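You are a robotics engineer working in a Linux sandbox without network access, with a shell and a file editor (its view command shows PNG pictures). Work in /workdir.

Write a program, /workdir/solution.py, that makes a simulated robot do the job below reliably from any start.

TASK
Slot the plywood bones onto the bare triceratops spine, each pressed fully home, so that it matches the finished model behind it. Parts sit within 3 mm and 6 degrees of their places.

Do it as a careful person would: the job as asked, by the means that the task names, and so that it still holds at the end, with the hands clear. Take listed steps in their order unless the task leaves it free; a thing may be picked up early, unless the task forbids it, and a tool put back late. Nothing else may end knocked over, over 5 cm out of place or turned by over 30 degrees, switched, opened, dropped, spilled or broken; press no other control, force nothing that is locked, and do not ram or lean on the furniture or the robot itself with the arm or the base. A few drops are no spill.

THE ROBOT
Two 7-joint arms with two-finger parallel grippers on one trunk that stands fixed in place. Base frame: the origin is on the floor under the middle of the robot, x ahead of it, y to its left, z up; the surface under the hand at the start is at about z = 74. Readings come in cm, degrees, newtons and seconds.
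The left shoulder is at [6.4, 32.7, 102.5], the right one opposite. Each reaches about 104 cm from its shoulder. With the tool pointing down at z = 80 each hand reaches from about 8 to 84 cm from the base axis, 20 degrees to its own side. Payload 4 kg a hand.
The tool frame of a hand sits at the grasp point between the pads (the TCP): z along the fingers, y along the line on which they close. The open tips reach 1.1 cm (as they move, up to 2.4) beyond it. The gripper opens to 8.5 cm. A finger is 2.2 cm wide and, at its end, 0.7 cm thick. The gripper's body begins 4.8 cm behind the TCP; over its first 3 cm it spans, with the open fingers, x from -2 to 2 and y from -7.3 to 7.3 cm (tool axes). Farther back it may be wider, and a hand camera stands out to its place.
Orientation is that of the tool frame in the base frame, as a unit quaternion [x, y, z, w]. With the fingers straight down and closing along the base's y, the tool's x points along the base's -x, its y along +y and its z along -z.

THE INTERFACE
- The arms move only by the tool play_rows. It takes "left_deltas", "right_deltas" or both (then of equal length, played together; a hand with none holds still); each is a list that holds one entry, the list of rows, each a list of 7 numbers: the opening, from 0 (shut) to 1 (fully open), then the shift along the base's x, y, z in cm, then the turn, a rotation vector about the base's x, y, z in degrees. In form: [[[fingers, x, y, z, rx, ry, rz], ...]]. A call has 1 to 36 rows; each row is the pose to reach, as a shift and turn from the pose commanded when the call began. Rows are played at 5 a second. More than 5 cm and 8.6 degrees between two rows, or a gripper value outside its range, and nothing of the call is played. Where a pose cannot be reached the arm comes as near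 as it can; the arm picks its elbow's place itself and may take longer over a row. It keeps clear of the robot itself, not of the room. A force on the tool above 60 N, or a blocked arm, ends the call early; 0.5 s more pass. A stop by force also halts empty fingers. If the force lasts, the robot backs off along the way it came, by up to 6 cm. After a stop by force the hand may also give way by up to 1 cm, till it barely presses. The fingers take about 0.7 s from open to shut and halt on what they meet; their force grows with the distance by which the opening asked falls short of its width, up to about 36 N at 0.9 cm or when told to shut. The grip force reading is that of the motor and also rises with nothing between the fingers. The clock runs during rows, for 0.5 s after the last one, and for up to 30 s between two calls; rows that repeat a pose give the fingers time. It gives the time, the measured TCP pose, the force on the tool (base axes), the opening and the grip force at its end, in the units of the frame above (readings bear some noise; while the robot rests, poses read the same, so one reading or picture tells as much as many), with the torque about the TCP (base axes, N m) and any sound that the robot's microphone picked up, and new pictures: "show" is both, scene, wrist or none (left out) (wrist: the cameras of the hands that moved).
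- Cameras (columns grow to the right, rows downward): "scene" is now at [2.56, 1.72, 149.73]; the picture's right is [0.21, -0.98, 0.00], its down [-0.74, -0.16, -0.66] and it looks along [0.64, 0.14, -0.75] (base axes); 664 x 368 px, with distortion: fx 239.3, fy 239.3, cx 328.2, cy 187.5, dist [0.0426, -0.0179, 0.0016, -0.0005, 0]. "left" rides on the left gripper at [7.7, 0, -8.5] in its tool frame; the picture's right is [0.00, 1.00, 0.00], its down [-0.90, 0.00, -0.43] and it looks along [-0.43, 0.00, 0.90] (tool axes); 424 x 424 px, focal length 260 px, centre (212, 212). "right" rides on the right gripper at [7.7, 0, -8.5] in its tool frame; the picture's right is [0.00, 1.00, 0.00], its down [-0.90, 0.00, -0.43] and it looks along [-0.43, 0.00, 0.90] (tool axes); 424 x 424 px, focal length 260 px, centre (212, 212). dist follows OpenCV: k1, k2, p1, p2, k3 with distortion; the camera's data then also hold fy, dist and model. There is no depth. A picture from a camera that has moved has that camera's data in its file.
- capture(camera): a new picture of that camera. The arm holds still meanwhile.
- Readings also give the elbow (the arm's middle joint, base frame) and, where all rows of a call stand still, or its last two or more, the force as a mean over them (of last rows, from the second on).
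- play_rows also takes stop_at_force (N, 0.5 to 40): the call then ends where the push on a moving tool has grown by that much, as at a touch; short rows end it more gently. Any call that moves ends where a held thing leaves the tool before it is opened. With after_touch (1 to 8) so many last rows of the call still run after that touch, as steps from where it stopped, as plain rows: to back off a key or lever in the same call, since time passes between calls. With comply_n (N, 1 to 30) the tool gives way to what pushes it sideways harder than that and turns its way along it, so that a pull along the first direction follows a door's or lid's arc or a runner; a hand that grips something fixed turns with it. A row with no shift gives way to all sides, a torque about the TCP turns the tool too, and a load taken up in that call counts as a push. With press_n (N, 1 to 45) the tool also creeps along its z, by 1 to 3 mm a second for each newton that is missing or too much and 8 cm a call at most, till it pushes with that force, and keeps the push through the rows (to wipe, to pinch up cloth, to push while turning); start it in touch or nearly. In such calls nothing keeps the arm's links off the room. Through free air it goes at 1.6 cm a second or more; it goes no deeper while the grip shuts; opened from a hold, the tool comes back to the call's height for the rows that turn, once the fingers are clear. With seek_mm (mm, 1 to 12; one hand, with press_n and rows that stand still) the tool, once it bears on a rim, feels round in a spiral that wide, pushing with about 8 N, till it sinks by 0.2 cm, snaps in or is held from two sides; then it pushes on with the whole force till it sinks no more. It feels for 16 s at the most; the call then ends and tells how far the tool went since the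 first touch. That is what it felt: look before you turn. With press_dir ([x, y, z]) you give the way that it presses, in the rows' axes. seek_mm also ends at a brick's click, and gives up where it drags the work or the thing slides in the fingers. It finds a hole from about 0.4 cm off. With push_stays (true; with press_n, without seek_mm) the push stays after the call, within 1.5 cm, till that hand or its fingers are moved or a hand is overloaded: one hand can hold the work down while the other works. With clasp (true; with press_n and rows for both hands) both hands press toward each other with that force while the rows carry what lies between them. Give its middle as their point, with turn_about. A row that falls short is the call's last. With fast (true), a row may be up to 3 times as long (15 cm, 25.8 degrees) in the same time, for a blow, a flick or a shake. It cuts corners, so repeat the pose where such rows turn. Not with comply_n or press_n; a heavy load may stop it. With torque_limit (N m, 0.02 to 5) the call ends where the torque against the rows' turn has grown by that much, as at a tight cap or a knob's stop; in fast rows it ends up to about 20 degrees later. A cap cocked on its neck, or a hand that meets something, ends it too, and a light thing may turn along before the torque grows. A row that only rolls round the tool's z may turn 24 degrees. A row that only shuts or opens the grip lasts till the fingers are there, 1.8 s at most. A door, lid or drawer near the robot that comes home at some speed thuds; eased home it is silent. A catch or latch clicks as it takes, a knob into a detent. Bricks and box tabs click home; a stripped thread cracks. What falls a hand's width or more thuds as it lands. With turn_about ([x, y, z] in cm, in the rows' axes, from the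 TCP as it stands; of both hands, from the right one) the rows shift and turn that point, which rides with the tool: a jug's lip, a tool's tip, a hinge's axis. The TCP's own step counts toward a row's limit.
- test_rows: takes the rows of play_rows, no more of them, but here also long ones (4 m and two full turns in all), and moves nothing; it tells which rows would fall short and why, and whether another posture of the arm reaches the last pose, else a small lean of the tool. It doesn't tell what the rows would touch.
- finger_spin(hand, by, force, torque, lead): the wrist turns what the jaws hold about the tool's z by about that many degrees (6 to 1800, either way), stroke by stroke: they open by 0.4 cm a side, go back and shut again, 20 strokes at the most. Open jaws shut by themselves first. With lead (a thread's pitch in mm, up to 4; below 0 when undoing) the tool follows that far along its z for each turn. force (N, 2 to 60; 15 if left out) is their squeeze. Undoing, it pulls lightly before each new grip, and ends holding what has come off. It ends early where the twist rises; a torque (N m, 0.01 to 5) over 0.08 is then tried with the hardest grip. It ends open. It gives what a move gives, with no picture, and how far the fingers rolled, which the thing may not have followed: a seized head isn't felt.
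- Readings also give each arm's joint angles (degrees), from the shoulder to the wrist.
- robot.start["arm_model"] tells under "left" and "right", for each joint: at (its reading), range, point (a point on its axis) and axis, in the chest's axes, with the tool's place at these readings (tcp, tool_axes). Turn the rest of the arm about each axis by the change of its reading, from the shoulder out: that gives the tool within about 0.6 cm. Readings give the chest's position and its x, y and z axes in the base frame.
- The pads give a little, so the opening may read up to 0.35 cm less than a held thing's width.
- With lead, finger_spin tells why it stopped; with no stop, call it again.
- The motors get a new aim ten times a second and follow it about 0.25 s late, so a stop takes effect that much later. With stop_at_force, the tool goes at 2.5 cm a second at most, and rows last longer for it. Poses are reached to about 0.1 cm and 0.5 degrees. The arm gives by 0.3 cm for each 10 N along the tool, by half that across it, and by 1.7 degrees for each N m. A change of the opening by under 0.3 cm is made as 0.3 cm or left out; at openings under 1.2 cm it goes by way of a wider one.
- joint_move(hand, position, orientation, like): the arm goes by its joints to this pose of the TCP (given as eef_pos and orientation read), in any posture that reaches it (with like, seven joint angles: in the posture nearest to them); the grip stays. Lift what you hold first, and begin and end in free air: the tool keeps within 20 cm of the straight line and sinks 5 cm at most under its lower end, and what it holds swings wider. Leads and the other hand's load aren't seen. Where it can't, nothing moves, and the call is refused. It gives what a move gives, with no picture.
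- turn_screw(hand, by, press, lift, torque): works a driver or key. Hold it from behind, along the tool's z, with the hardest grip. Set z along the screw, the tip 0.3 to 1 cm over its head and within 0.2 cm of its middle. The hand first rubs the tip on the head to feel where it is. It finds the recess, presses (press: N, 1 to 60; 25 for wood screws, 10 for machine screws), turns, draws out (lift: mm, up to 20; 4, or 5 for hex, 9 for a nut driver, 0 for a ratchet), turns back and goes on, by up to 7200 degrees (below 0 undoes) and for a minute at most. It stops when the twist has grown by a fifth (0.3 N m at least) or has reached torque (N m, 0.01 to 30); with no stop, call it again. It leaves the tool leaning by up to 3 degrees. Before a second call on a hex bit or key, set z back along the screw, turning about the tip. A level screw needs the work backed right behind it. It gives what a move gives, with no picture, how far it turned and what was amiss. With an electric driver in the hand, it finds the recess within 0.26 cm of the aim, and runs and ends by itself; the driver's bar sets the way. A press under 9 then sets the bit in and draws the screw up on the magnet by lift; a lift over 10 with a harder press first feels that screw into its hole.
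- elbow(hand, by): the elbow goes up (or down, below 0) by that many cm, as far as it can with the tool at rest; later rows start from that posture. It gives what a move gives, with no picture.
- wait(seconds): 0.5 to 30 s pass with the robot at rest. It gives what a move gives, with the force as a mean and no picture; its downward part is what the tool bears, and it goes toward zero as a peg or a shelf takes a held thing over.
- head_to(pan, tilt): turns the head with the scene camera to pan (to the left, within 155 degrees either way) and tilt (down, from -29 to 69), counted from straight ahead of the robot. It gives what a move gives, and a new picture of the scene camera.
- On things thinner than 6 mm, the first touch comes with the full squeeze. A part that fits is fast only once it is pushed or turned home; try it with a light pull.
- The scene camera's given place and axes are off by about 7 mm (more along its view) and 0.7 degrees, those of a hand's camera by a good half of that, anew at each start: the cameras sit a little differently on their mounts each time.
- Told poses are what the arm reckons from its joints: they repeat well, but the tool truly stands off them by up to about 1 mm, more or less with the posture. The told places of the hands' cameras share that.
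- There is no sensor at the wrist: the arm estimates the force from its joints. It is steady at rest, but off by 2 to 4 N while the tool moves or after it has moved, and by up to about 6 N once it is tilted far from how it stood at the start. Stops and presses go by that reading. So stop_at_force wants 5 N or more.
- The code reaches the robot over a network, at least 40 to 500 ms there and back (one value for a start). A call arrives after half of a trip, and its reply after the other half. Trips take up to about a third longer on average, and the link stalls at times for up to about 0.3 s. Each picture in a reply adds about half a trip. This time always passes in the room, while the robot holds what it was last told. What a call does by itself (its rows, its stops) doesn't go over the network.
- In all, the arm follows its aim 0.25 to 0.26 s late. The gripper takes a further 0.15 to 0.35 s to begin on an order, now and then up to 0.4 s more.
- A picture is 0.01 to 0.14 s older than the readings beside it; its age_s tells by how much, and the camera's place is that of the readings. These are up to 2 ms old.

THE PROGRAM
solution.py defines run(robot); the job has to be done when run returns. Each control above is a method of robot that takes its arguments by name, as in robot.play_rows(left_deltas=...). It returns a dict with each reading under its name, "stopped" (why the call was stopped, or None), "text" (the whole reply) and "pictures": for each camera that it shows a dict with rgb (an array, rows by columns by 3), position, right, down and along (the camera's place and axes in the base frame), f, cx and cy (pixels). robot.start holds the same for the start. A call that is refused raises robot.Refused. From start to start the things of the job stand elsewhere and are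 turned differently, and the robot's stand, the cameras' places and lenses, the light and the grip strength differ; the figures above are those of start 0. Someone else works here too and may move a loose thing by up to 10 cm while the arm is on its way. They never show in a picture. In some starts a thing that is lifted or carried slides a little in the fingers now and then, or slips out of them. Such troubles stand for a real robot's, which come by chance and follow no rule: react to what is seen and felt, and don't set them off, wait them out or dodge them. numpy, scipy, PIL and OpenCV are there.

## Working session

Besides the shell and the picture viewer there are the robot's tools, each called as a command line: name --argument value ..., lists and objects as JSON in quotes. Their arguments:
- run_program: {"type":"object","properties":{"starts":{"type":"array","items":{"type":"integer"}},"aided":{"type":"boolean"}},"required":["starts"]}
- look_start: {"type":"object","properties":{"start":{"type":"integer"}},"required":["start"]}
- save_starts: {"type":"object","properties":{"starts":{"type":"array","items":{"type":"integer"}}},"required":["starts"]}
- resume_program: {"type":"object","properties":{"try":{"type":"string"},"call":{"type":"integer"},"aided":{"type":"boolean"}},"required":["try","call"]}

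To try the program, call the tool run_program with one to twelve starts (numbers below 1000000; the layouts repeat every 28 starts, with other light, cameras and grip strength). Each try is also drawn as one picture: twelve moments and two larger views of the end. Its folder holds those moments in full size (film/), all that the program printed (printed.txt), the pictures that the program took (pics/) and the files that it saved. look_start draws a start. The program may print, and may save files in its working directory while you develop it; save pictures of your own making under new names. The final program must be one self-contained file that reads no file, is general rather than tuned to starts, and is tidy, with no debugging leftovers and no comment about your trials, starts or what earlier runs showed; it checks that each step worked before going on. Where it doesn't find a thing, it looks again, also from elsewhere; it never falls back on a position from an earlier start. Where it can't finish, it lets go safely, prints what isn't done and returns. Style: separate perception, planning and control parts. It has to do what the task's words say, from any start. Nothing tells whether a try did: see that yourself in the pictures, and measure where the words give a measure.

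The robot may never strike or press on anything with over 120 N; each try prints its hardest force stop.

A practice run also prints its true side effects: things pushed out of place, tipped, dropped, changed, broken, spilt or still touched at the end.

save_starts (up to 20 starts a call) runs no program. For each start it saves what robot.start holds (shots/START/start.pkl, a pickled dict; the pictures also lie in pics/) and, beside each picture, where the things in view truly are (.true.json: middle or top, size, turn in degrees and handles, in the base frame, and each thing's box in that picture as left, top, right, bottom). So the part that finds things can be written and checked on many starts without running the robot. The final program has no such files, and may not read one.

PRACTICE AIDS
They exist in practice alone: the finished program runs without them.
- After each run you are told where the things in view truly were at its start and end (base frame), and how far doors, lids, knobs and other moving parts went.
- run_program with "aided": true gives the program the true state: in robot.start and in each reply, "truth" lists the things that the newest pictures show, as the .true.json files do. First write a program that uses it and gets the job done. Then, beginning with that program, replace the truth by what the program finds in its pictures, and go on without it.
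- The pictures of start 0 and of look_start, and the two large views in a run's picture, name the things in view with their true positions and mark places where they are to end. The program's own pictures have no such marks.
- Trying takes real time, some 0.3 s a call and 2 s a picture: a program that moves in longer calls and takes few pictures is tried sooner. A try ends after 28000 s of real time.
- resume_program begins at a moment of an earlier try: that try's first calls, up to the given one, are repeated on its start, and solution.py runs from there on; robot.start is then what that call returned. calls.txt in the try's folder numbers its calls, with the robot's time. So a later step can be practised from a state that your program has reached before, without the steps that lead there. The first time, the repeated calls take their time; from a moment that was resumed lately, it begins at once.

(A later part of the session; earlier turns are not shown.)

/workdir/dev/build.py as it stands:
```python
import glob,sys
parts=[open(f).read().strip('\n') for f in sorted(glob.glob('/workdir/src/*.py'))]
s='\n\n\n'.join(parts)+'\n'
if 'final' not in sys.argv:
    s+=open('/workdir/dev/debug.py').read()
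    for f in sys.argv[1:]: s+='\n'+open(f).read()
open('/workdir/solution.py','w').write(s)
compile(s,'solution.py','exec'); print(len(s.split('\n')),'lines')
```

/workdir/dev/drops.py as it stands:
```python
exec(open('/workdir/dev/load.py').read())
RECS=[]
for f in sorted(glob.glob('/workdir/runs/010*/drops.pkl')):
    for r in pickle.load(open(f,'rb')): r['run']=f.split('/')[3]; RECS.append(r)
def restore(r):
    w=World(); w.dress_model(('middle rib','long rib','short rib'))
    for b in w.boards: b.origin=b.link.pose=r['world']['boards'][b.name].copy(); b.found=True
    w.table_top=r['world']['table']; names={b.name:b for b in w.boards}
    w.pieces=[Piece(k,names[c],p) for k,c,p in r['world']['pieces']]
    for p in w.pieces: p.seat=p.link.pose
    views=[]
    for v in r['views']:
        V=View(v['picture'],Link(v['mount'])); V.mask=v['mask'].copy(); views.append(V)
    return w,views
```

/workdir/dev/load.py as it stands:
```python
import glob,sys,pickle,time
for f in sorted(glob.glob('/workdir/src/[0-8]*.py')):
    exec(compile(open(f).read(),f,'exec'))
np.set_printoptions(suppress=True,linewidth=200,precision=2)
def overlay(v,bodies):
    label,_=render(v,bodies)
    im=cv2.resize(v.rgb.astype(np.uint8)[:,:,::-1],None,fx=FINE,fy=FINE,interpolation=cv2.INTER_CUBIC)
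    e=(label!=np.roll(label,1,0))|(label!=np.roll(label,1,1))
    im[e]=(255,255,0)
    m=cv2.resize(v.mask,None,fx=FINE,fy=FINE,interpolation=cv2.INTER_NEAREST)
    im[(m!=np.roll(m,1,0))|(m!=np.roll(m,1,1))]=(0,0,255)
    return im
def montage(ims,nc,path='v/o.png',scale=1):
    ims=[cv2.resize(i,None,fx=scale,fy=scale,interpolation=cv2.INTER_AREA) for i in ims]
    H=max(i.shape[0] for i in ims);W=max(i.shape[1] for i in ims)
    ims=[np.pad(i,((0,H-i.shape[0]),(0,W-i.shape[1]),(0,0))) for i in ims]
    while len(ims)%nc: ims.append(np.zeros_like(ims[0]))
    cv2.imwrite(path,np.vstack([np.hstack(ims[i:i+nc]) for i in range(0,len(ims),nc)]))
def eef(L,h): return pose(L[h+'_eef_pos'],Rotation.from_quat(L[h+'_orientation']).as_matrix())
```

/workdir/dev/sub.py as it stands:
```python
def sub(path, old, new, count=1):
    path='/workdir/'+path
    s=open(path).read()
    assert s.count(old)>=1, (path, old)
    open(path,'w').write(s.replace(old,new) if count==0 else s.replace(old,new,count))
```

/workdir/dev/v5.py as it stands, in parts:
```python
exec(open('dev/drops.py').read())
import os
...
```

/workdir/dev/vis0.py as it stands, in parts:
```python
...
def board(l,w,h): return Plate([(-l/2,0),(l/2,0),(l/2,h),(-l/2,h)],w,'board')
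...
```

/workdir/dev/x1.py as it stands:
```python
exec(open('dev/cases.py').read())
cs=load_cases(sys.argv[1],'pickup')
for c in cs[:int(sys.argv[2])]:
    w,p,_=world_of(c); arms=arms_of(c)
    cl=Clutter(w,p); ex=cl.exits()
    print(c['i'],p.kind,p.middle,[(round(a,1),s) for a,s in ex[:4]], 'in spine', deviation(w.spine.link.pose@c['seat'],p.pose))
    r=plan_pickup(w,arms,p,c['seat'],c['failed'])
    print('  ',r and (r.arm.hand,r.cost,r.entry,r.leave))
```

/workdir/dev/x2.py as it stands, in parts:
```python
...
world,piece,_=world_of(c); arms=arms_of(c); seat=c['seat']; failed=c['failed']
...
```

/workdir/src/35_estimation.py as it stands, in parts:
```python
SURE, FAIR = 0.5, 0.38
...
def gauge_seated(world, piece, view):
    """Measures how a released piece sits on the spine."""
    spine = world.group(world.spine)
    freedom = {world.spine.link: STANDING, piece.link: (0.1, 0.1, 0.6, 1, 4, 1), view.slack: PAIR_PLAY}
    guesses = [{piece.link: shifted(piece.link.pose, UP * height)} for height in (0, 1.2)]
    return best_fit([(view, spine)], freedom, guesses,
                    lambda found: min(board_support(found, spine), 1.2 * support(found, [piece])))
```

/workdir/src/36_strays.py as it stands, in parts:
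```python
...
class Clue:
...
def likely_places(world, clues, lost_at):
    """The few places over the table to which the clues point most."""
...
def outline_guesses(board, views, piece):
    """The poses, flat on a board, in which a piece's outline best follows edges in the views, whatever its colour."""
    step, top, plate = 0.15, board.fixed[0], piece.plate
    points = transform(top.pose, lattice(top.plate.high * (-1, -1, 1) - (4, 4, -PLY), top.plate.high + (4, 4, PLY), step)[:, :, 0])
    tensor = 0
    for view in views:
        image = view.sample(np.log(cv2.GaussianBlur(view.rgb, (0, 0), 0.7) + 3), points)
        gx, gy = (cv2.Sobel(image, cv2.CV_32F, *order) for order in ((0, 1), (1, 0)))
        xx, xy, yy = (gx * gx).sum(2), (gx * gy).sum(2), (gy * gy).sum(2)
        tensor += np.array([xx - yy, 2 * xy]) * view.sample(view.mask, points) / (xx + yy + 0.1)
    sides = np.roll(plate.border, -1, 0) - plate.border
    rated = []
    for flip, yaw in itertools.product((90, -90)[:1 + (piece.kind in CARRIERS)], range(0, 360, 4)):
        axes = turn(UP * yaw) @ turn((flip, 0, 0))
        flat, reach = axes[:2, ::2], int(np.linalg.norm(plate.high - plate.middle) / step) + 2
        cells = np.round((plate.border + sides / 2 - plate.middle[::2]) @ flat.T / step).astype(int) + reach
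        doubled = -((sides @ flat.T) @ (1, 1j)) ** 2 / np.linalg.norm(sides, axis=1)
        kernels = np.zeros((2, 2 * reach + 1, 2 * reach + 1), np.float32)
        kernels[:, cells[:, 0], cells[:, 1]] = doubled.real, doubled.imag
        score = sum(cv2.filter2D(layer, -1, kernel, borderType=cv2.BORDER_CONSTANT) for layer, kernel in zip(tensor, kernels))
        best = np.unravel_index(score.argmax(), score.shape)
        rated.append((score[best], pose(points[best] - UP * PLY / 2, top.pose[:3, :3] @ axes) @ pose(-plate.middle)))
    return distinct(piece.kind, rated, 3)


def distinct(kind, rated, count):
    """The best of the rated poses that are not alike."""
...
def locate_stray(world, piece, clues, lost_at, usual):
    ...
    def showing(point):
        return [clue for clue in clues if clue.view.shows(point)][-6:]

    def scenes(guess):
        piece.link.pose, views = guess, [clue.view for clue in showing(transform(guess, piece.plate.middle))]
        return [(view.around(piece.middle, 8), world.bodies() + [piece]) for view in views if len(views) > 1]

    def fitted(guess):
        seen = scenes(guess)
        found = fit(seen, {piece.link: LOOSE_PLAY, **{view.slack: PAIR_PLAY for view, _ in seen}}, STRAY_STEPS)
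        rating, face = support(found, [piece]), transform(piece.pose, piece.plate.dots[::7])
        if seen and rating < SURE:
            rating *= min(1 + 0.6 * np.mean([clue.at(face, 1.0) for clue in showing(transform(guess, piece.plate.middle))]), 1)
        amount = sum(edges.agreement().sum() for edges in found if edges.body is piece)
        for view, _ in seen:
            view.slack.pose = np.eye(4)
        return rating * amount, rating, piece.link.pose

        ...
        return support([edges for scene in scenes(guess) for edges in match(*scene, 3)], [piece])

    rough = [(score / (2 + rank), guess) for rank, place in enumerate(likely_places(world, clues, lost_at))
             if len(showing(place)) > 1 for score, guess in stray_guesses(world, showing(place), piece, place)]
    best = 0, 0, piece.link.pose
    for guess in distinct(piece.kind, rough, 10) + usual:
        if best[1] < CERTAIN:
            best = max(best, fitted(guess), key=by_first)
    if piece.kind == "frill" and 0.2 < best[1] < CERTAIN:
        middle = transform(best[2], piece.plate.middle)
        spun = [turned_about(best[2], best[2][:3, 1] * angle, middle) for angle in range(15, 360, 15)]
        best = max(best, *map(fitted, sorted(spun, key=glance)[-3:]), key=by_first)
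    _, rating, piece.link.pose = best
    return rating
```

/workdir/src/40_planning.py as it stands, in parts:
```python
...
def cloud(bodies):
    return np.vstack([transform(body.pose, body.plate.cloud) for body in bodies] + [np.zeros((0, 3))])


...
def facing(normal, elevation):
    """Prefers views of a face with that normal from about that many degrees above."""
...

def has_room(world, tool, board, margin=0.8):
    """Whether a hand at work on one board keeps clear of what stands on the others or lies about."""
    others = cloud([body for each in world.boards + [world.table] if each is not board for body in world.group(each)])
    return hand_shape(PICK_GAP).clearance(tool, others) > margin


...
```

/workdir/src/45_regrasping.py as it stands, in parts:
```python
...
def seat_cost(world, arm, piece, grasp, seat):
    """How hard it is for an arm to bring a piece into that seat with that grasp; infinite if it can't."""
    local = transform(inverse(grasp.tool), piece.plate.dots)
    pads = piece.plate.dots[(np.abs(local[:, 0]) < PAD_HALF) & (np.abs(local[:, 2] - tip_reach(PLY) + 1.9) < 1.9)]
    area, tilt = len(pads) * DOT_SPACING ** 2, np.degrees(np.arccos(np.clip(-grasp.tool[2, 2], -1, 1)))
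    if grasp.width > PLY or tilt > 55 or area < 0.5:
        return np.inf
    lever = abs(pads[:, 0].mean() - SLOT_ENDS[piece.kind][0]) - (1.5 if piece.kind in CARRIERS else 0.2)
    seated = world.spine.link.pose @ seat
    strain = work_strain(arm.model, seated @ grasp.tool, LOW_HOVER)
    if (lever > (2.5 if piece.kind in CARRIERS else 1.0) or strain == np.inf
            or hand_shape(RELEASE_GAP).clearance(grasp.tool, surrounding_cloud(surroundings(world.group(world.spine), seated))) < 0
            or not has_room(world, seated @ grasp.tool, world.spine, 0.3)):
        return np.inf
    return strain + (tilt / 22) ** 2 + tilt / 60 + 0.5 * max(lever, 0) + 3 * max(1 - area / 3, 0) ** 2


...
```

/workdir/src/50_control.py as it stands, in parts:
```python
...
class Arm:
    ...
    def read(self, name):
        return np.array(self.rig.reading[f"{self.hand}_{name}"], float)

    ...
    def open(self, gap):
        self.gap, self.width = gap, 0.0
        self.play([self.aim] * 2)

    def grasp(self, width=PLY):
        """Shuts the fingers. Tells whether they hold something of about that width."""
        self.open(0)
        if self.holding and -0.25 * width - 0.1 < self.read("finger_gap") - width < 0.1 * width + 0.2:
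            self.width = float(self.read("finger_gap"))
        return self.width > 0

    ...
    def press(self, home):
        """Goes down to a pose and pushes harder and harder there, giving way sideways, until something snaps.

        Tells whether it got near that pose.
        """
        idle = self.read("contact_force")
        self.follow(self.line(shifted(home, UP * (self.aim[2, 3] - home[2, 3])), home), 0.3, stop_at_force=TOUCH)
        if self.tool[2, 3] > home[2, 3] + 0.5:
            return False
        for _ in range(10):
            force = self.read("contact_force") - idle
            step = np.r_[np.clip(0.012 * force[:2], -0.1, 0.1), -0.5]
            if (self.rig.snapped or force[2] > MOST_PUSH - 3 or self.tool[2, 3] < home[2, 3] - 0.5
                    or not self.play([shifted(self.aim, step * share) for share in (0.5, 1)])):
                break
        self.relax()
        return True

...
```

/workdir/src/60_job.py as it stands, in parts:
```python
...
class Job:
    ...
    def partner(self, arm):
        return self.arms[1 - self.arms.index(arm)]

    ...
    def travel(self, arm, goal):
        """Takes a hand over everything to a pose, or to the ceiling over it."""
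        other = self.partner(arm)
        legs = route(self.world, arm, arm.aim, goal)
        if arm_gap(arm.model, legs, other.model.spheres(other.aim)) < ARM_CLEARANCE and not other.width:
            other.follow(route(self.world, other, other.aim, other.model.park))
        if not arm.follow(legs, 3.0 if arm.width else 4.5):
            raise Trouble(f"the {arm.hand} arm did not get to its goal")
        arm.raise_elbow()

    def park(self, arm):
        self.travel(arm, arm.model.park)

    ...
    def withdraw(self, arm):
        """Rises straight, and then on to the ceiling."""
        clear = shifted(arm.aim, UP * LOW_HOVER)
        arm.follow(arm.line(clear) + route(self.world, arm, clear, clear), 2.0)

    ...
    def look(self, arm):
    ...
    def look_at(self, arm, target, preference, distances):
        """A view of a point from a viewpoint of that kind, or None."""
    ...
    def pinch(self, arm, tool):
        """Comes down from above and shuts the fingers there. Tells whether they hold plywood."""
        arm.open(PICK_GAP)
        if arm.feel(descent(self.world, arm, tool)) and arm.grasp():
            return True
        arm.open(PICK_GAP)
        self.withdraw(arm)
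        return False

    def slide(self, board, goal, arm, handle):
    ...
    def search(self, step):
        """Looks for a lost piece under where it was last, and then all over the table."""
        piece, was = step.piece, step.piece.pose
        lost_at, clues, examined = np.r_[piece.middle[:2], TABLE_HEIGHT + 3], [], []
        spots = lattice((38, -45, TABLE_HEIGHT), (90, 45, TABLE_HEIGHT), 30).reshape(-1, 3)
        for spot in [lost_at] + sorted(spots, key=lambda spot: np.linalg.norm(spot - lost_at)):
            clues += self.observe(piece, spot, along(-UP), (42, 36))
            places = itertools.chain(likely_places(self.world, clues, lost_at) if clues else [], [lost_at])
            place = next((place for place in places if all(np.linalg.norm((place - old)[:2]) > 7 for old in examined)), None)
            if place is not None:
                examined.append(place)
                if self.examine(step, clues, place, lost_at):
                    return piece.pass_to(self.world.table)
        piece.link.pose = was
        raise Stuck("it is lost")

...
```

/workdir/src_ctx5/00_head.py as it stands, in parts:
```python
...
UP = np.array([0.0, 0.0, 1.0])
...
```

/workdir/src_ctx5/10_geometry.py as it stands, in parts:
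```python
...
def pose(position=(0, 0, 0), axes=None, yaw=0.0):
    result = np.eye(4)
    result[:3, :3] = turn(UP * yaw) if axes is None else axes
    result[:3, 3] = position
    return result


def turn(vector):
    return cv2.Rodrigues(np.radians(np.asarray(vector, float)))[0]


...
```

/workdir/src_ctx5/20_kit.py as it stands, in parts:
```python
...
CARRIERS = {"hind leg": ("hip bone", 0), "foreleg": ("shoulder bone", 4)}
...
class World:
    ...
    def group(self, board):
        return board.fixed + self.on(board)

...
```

```bash
cd /workdir && cp -r src src_ctx6 && export OMP_NUM_THREADS=1 OPENBLAS_NUM_THREADS=1 && python3 - <<'E'
exec(open('dev/sub.py').read())
sub('src/36_strays.py','''    def fitted(guess):
        seen = scenes(guess)''','''    def fitted(guess, whatever_colour=SURE):
        seen = scenes(guess)''')
sub('src/36_strays.py','if seen and rating < SURE:','if seen and rating < whatever_colour:')
sub('src/36_strays.py','''    if piece.kind == "frill" and 0.2''','''    for board in [*world.holders, world.spine]:
        views = [clue.view for clue in showing(board.link.pose[:3, 3])]
        if best[1] < SURE and len(views) > 1:
            best = max(best, *(fitted(guess, FAIR) for guess in outline_guesses(board, views, piece)), key=by_first)
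    if piece.kind == "frill" and 0.2''')
sub('src/36_strays.py','return distinct(piece.kind, rated, 3)','return distinct(piece.kind, rated, 2)')
sub('src/60_job.py','''            places = itertools.chain(likely_places(self.world, clues, lost_at) if clues else [], [lost_at])
''','''            places = itertools.chain(likely_places(self.world, clues, lost_at) if clues else [], [lost_at], boards)
''')
sub('src/60_job.py','''        for spot in [lost_at] + sorted(''','''        boards = [board.link.pose[:3, 3] + 2 * UP for board in [*self.world.holders, self.world.spine]]
        for spot in [lost_at] + sorted(''')
# the piece itself is no obstacle
sub('src/40_planning.py','''def has_room(world, tool, board, margin=0.8):
    """Whether a hand at work on one board keeps clear of what stands on the others or lies about."""
    others = cloud([body for each in world.boards + [world.table] if each is not board for body in world.group(each)])
''','''def has_room(world, tool, board, margin=0.8, held=None):
    """Whether a hand at work on one board keeps clear of what stands on the others or lies about."""
    others = cloud([body for each in world.boards + [world.table] if each is not board
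                    for body in world.group(each) if body is not held])
''')
sub('src/45_regrasping.py','has_room(world, seated @ grasp.tool, world.spine, 0.3)','has_room(world, seated @ grasp.tool, world.spine, 0.3, piece)')
sub('src/50_control.py','np.clip(0.012 * force[:2], -0.1, 0.1)','np.clip(0.03 * force[:2], -0.2, 0.2)')
sub('src/60_job.py','''        self.withdraw(arm)
        seen = gauge_seated(self.world, piece, self.look(self.partner(arm)))
        return seen and''','''        other = self.partner(arm)
        self.withdraw(arm)
        seen = gauge_seated(self.world, piece, self.look(other))
        if not seen:
            self.park(arm)
            view = self.look_at(other, piece.middle, facing(piece.pose[:3, 1], 38), (26, 31, 36))
            seen = view and gauge_seated(self.world, piece, view)
        return seen and''')
E
python3 dev/x1.py 012_start62 1; for i in 7 9 12; do python3 dev/w1.py 012_start57 $i | tail -1; done
```

```text
1 hip bone [59.62 11.71 86.88] [(np.float64(0.2), array([0., 0., 0.])), (np.float64(0.2), array([-0.16, -0.63,  1.35])), (np.float64(0.3), array([-0.14, -0.8 ,  1.26])), (np.float64(0.3), array([0.14, 0.8 , 1.26]))] in spine [-0.01  1.05  1.   25.91  0.25 -0.16]
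   ('left', np.float64(0.3606613463350315), array([-0.27, -1.06,  2.25]), array([0., 0., 0.]))
0.5679558493009385 [-0.11  0.06  0.03]
0.5560744112329822 [-0.06  0.08 -0.03]
0.4677225609451751 [ 0.    0.1  -0.06]
```

```bash
cd /workdir && export OMP_NUM_THREADS=1 OPENBLAS_NUM_THREADS=1 && (NS="(3,5)" timeout 1500 python3 dev/v5.py > v/v5.txt 2>&1; awk '{n=split($0,a,"|"); split(a[2],b," "); split(a[3],c," "); ok3+=(b[2]<0.6); ok5+=(c[2]<0.6); if(b[2]>=0.6||c[2]>=0.6) print} END{print NR, ok3, ok5}' v/v5.txt)
```

```text
 0 hip bone      | 0.00 108.0  -90  0s | 0.00 108.0  -90  0s
17 middle rib    | 0.48 23.0  -68 10s | 0.68  0.1   -1  9s
42 frill         | 0.21  1.7   51 17s | 0.66  0.1    1 25s
53 long rib      | 0.69 20.1   88  5s | 0.75  0.1    0  6s
56 hind leg      | 0.19  7.5   -0  4s | 0.36  3.9   -0 20s
60 55 58
```

```bash
cd /workdir && export OMP_NUM_THREADS=1 OPENBLAS_NUM_THREADS=1 && sed -e 's#/workdir/src/#/workdir/src_ctx6/#' dev/load.py > /tmp/load6.py && head -5 dev/drops.py && sed -e "s#exec(open('dev/drops.py').read())#exec(open('dev/drops.py').read().replace('/workdir/dev/load.py','/tmp/load6.py').replace('dev/load.py','/tmp/load6.py'))#" dev/v5.py > /tmp/v5old.py && NS="(3,5)" python3 /tmp/v5old.py 17 53 56 && NS="(3,5)" python3 dev/v5.py 17 53 56
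```

```text
exec(open('/workdir/dev/load.py').read())
RECS=[]
for f in sorted(glob.glob('/workdir/runs/010*/drops.pkl')):
    for r in pickle.load(open(f,'rb')): r['run']=f.split('/')[3]; RECS.append(r)
def restore(r):
17 middle rib    | 0.48 23.0  -68  8s | 0.68  0.1   -0  9s
53 long rib      | 0.69  0.1    0  8s | 0.75  0.1    0  6s
56 hind leg      | 0.02 19.1  -88  1s | 0.22  2.1  -10 14s
17 middle rib    | 0.48 23.0  -68 10s | 0.68  0.1   -0  8s
53 long rib      | 0.69  0.1    0  8s | 0.75  0.1    0  6s
56 hind leg      | 0.19  7.5   -0  4s | 0.36  3.9   -0 19s
```

View /workdir/v/o.png

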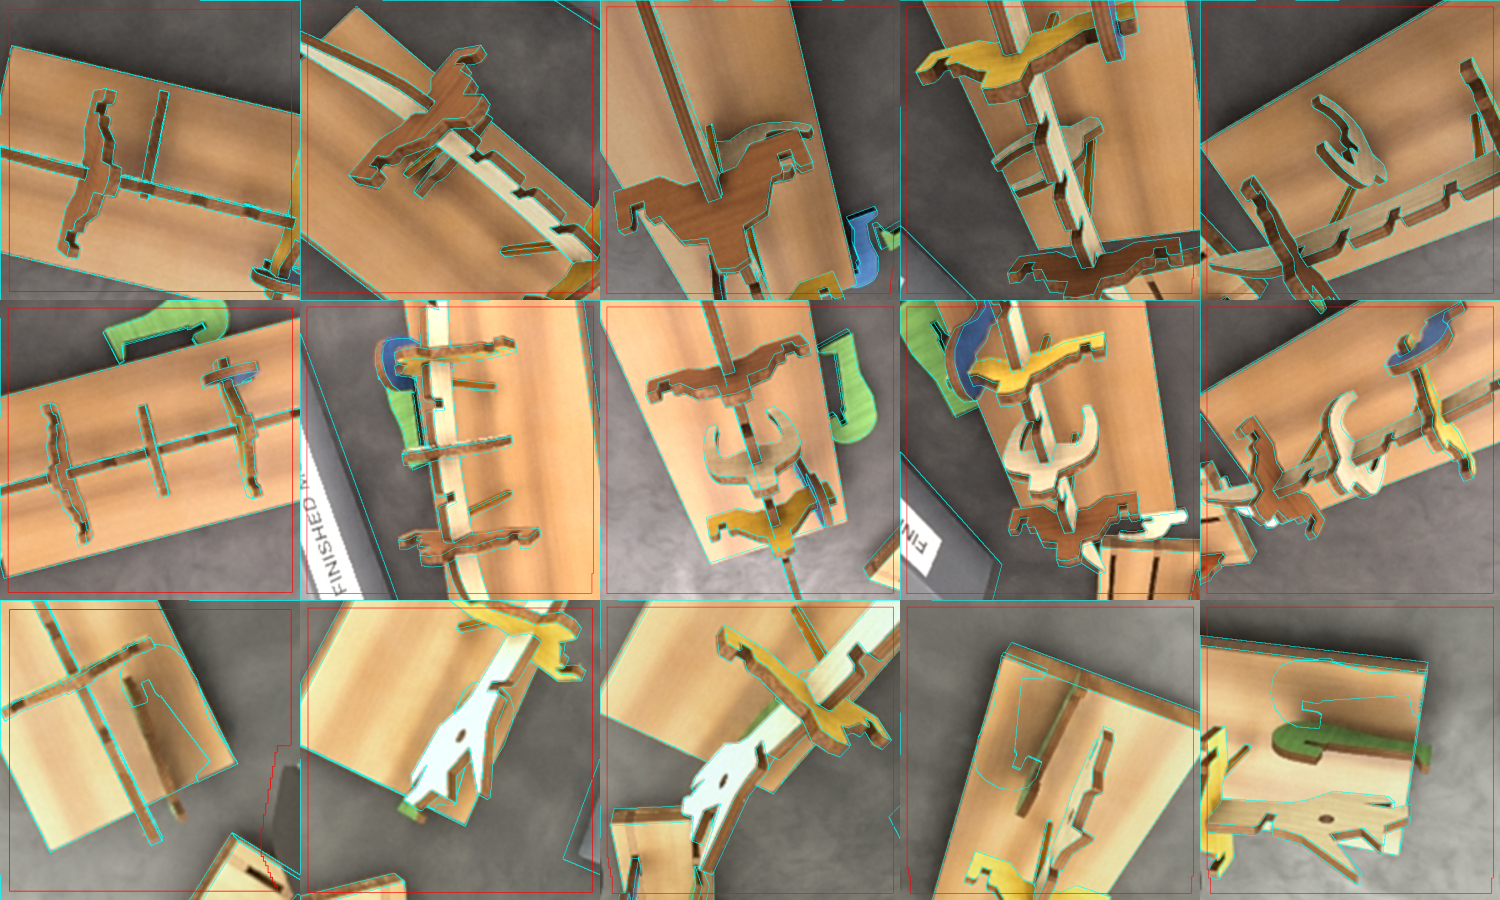

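```bash
cd /workdir && export OMP_NUM_THREADS=1 OPENBLAS_NUM_THREADS=1 && python3 - <<'E'
exec(open('dev/sub.py').read())
sub('src/36_strays.py','''    for flip, yaw in itertools.product((90, -90)[:1 + (piece.kind in CARRIERS)], range(0, 360, 4)):
        axes = turn(UP * yaw) @ turn((flip, 0, 0))
''','''    for yaw in range(0, 360, 4):
        axes = turn(UP * yaw) @ turn((90, 0, 0))
''')
sub('src/36_strays.py','''"""The poses, flat on a board, in which a piece's outline best follows edges in the views, whatever its colour."""''','''"""The poses, flat on a board, in which a bone's outline best follows edges in the views; its colour may pass for wood."""''')
sub('src/36_strays.py','if best[1] < SURE and len(views) > 1:','if best[1] < SURE and len(views) > 1 and piece.kind not in CARRIERS:')
E
cat dev/w5.py; python3 dev/w5.py 56 2>&1 | tail -30
```

```text
exec(open('dev/v5.py').read().split("def one")[0])
k=int(sys.argv[1])
r,w,views,p=scene(k); p.put(w.nowhere,KNOWN.get(k,pose())); true=np.array(r['true']['centre'])
print('known',p.middle-true,p.pose[:3,1],p.pose[:3,2])
clues=[Clue(w,v,p) for v in views]
face=transform(p.pose,p.plate.dots[::7]); print([c.at(face,1.0).mean() for c in clues])
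for pl in likely_places(w,clues,r['last'][:3,3]):
    print('place',pl)
    for s,g in stray_guesses(w,[k for k in clues if k.view.shows(pl)][-6:],p,pl): print('   ',round(s,2),transform(g,p.plate.middle)-true,g[:3,1],g[:3,2])
print(locate_stray(w,p,clues,r['last'][:3,3],[]),p.middle-true)
known [-68.72   9.8  -74.21] [0. 1. 0.] [0. 0. 1.]
[np.float32(0.0), np.float32(0.0), np.float32(0.0), np.float32(0.0), np.float32(0.0)]
place [69.8 -9.4 78.6]
    0.86 [ 2.87  1.65 -1.78] [0.34 0.   0.94] [-0.51 -0.84  0.18]
    0.84 [ 1.74 -0.05 -1.65] [-0.42  0.22 -0.88] [0.19 0.97 0.16]
    0.81 [ 2.2   1.88 -1.37] [-0.49  0.09 -0.86] [-0.14 -0.99 -0.02]
    0.78 [ 1.79 -0.17 -1.59] [-0.11 -0.01 -0.99] [ 0.16  0.99 -0.03]
    0.76 [ 0.65  0.02 -0.55] [ 0.44 -0.32  0.84] [0.53 0.85 0.04]
    0.7 [ 0.71  1.16 -0.2 ] [-0.35  0.26 -0.9 ] [ 0.46 -0.79 -0.4 ]
    0.68 [ 1.9  1.6 -0.5] [ 0.43 -0.25  0.87] [-0.06 -0.97 -0.25]
place [62.6 18.6 88.2]
    0.47 [-6.49 31.81  4.26] [-0.15  0.19  0.97] [-0.04 -0.98  0.18]
    0.46 [-8.13 31.58  4.32] [ 0.54  0.81 -0.22] [ 0.02 -0.27 -0.96]
    0.45 [-6.52 31.22  4.05] [-0.04  0.99 -0.15] [-0.03  0.15  0.99]
    0.45 [-6.47 30.84  4.3 ] [ 0.48  0.84 -0.23] [0.03 0.25 0.97]
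    0.44 [-6.59 32.29  4.02] [ 0.29 -0.19 -0.94] [-0.23  0.94 -0.26]
    0.43 [-8.25 32.67  4.11] [ 0.63  0.67 -0.4 ] [ 0.13 -0.6  -0.79]
    0.43 [-8.16 31.72  4.92] [-0.63 -0.21 -0.74] [ 0.2  -0.97  0.11]
place [60.2 24.2 75.4]
    0.32 [-9.33 34.13 -1.13] [-0.06  0.45  0.89] [ 0.02  0.89 -0.45]
    0.32 [-7.41 35.21 -1.27] [ 0.21 -0.39 -0.9 ] [-0.21  0.88 -0.43]
    0.31 [-7.43 34.66 -1.17] [-0.03  0.44  0.9 ] [ 0.01 -0.9   0.44]
    0.3 [-7.64 35.77 -2.12] [ 0.18 -0.22 -0.96] [-0.18  0.95 -0.25]
    0.3 [-7.89 36.85 -3.3 ] [ 0. -0. -1.] [-0.16  0.99 -0.  ]
    0.3 [-9.09 34.76 -0.1 ] [-0.65 -0.43 -0.63] [ 0.24 -0.9   0.36]
    0.29 [-9.23 34.01 -0.5 ] [0.36 0.48 0.8 ] [-0.03  0.86 -0.5 ]
0.2218462980119223 [ 1.75 -0.04 -1.24]
```

View /workdir/v/o.png

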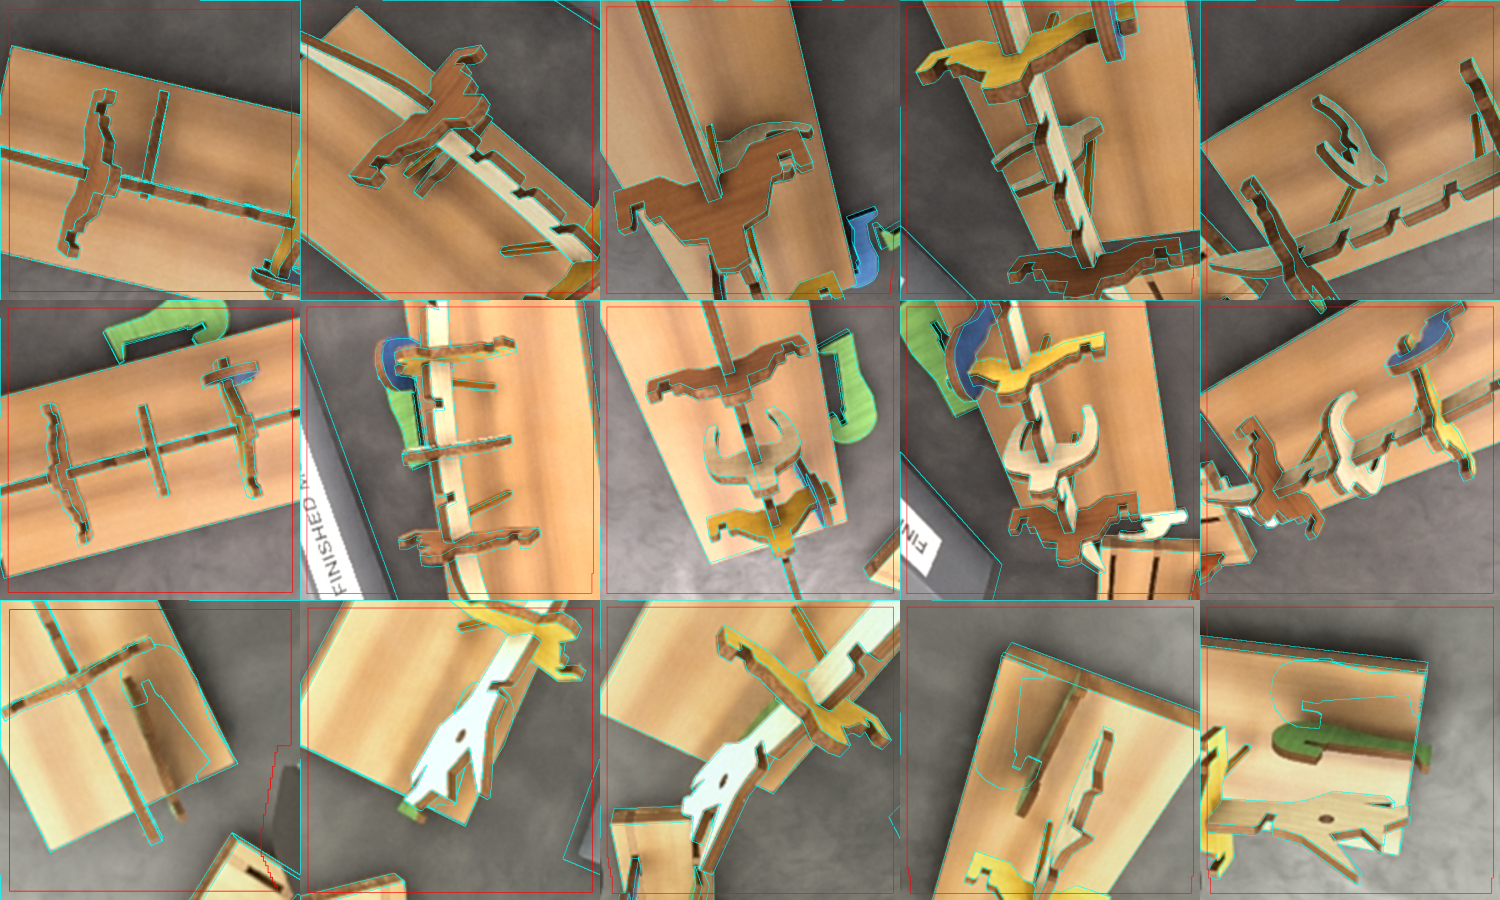

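```bash
cd /workdir && python3 dev/build.py dev/d2.py
```

```text
2865 lines
```

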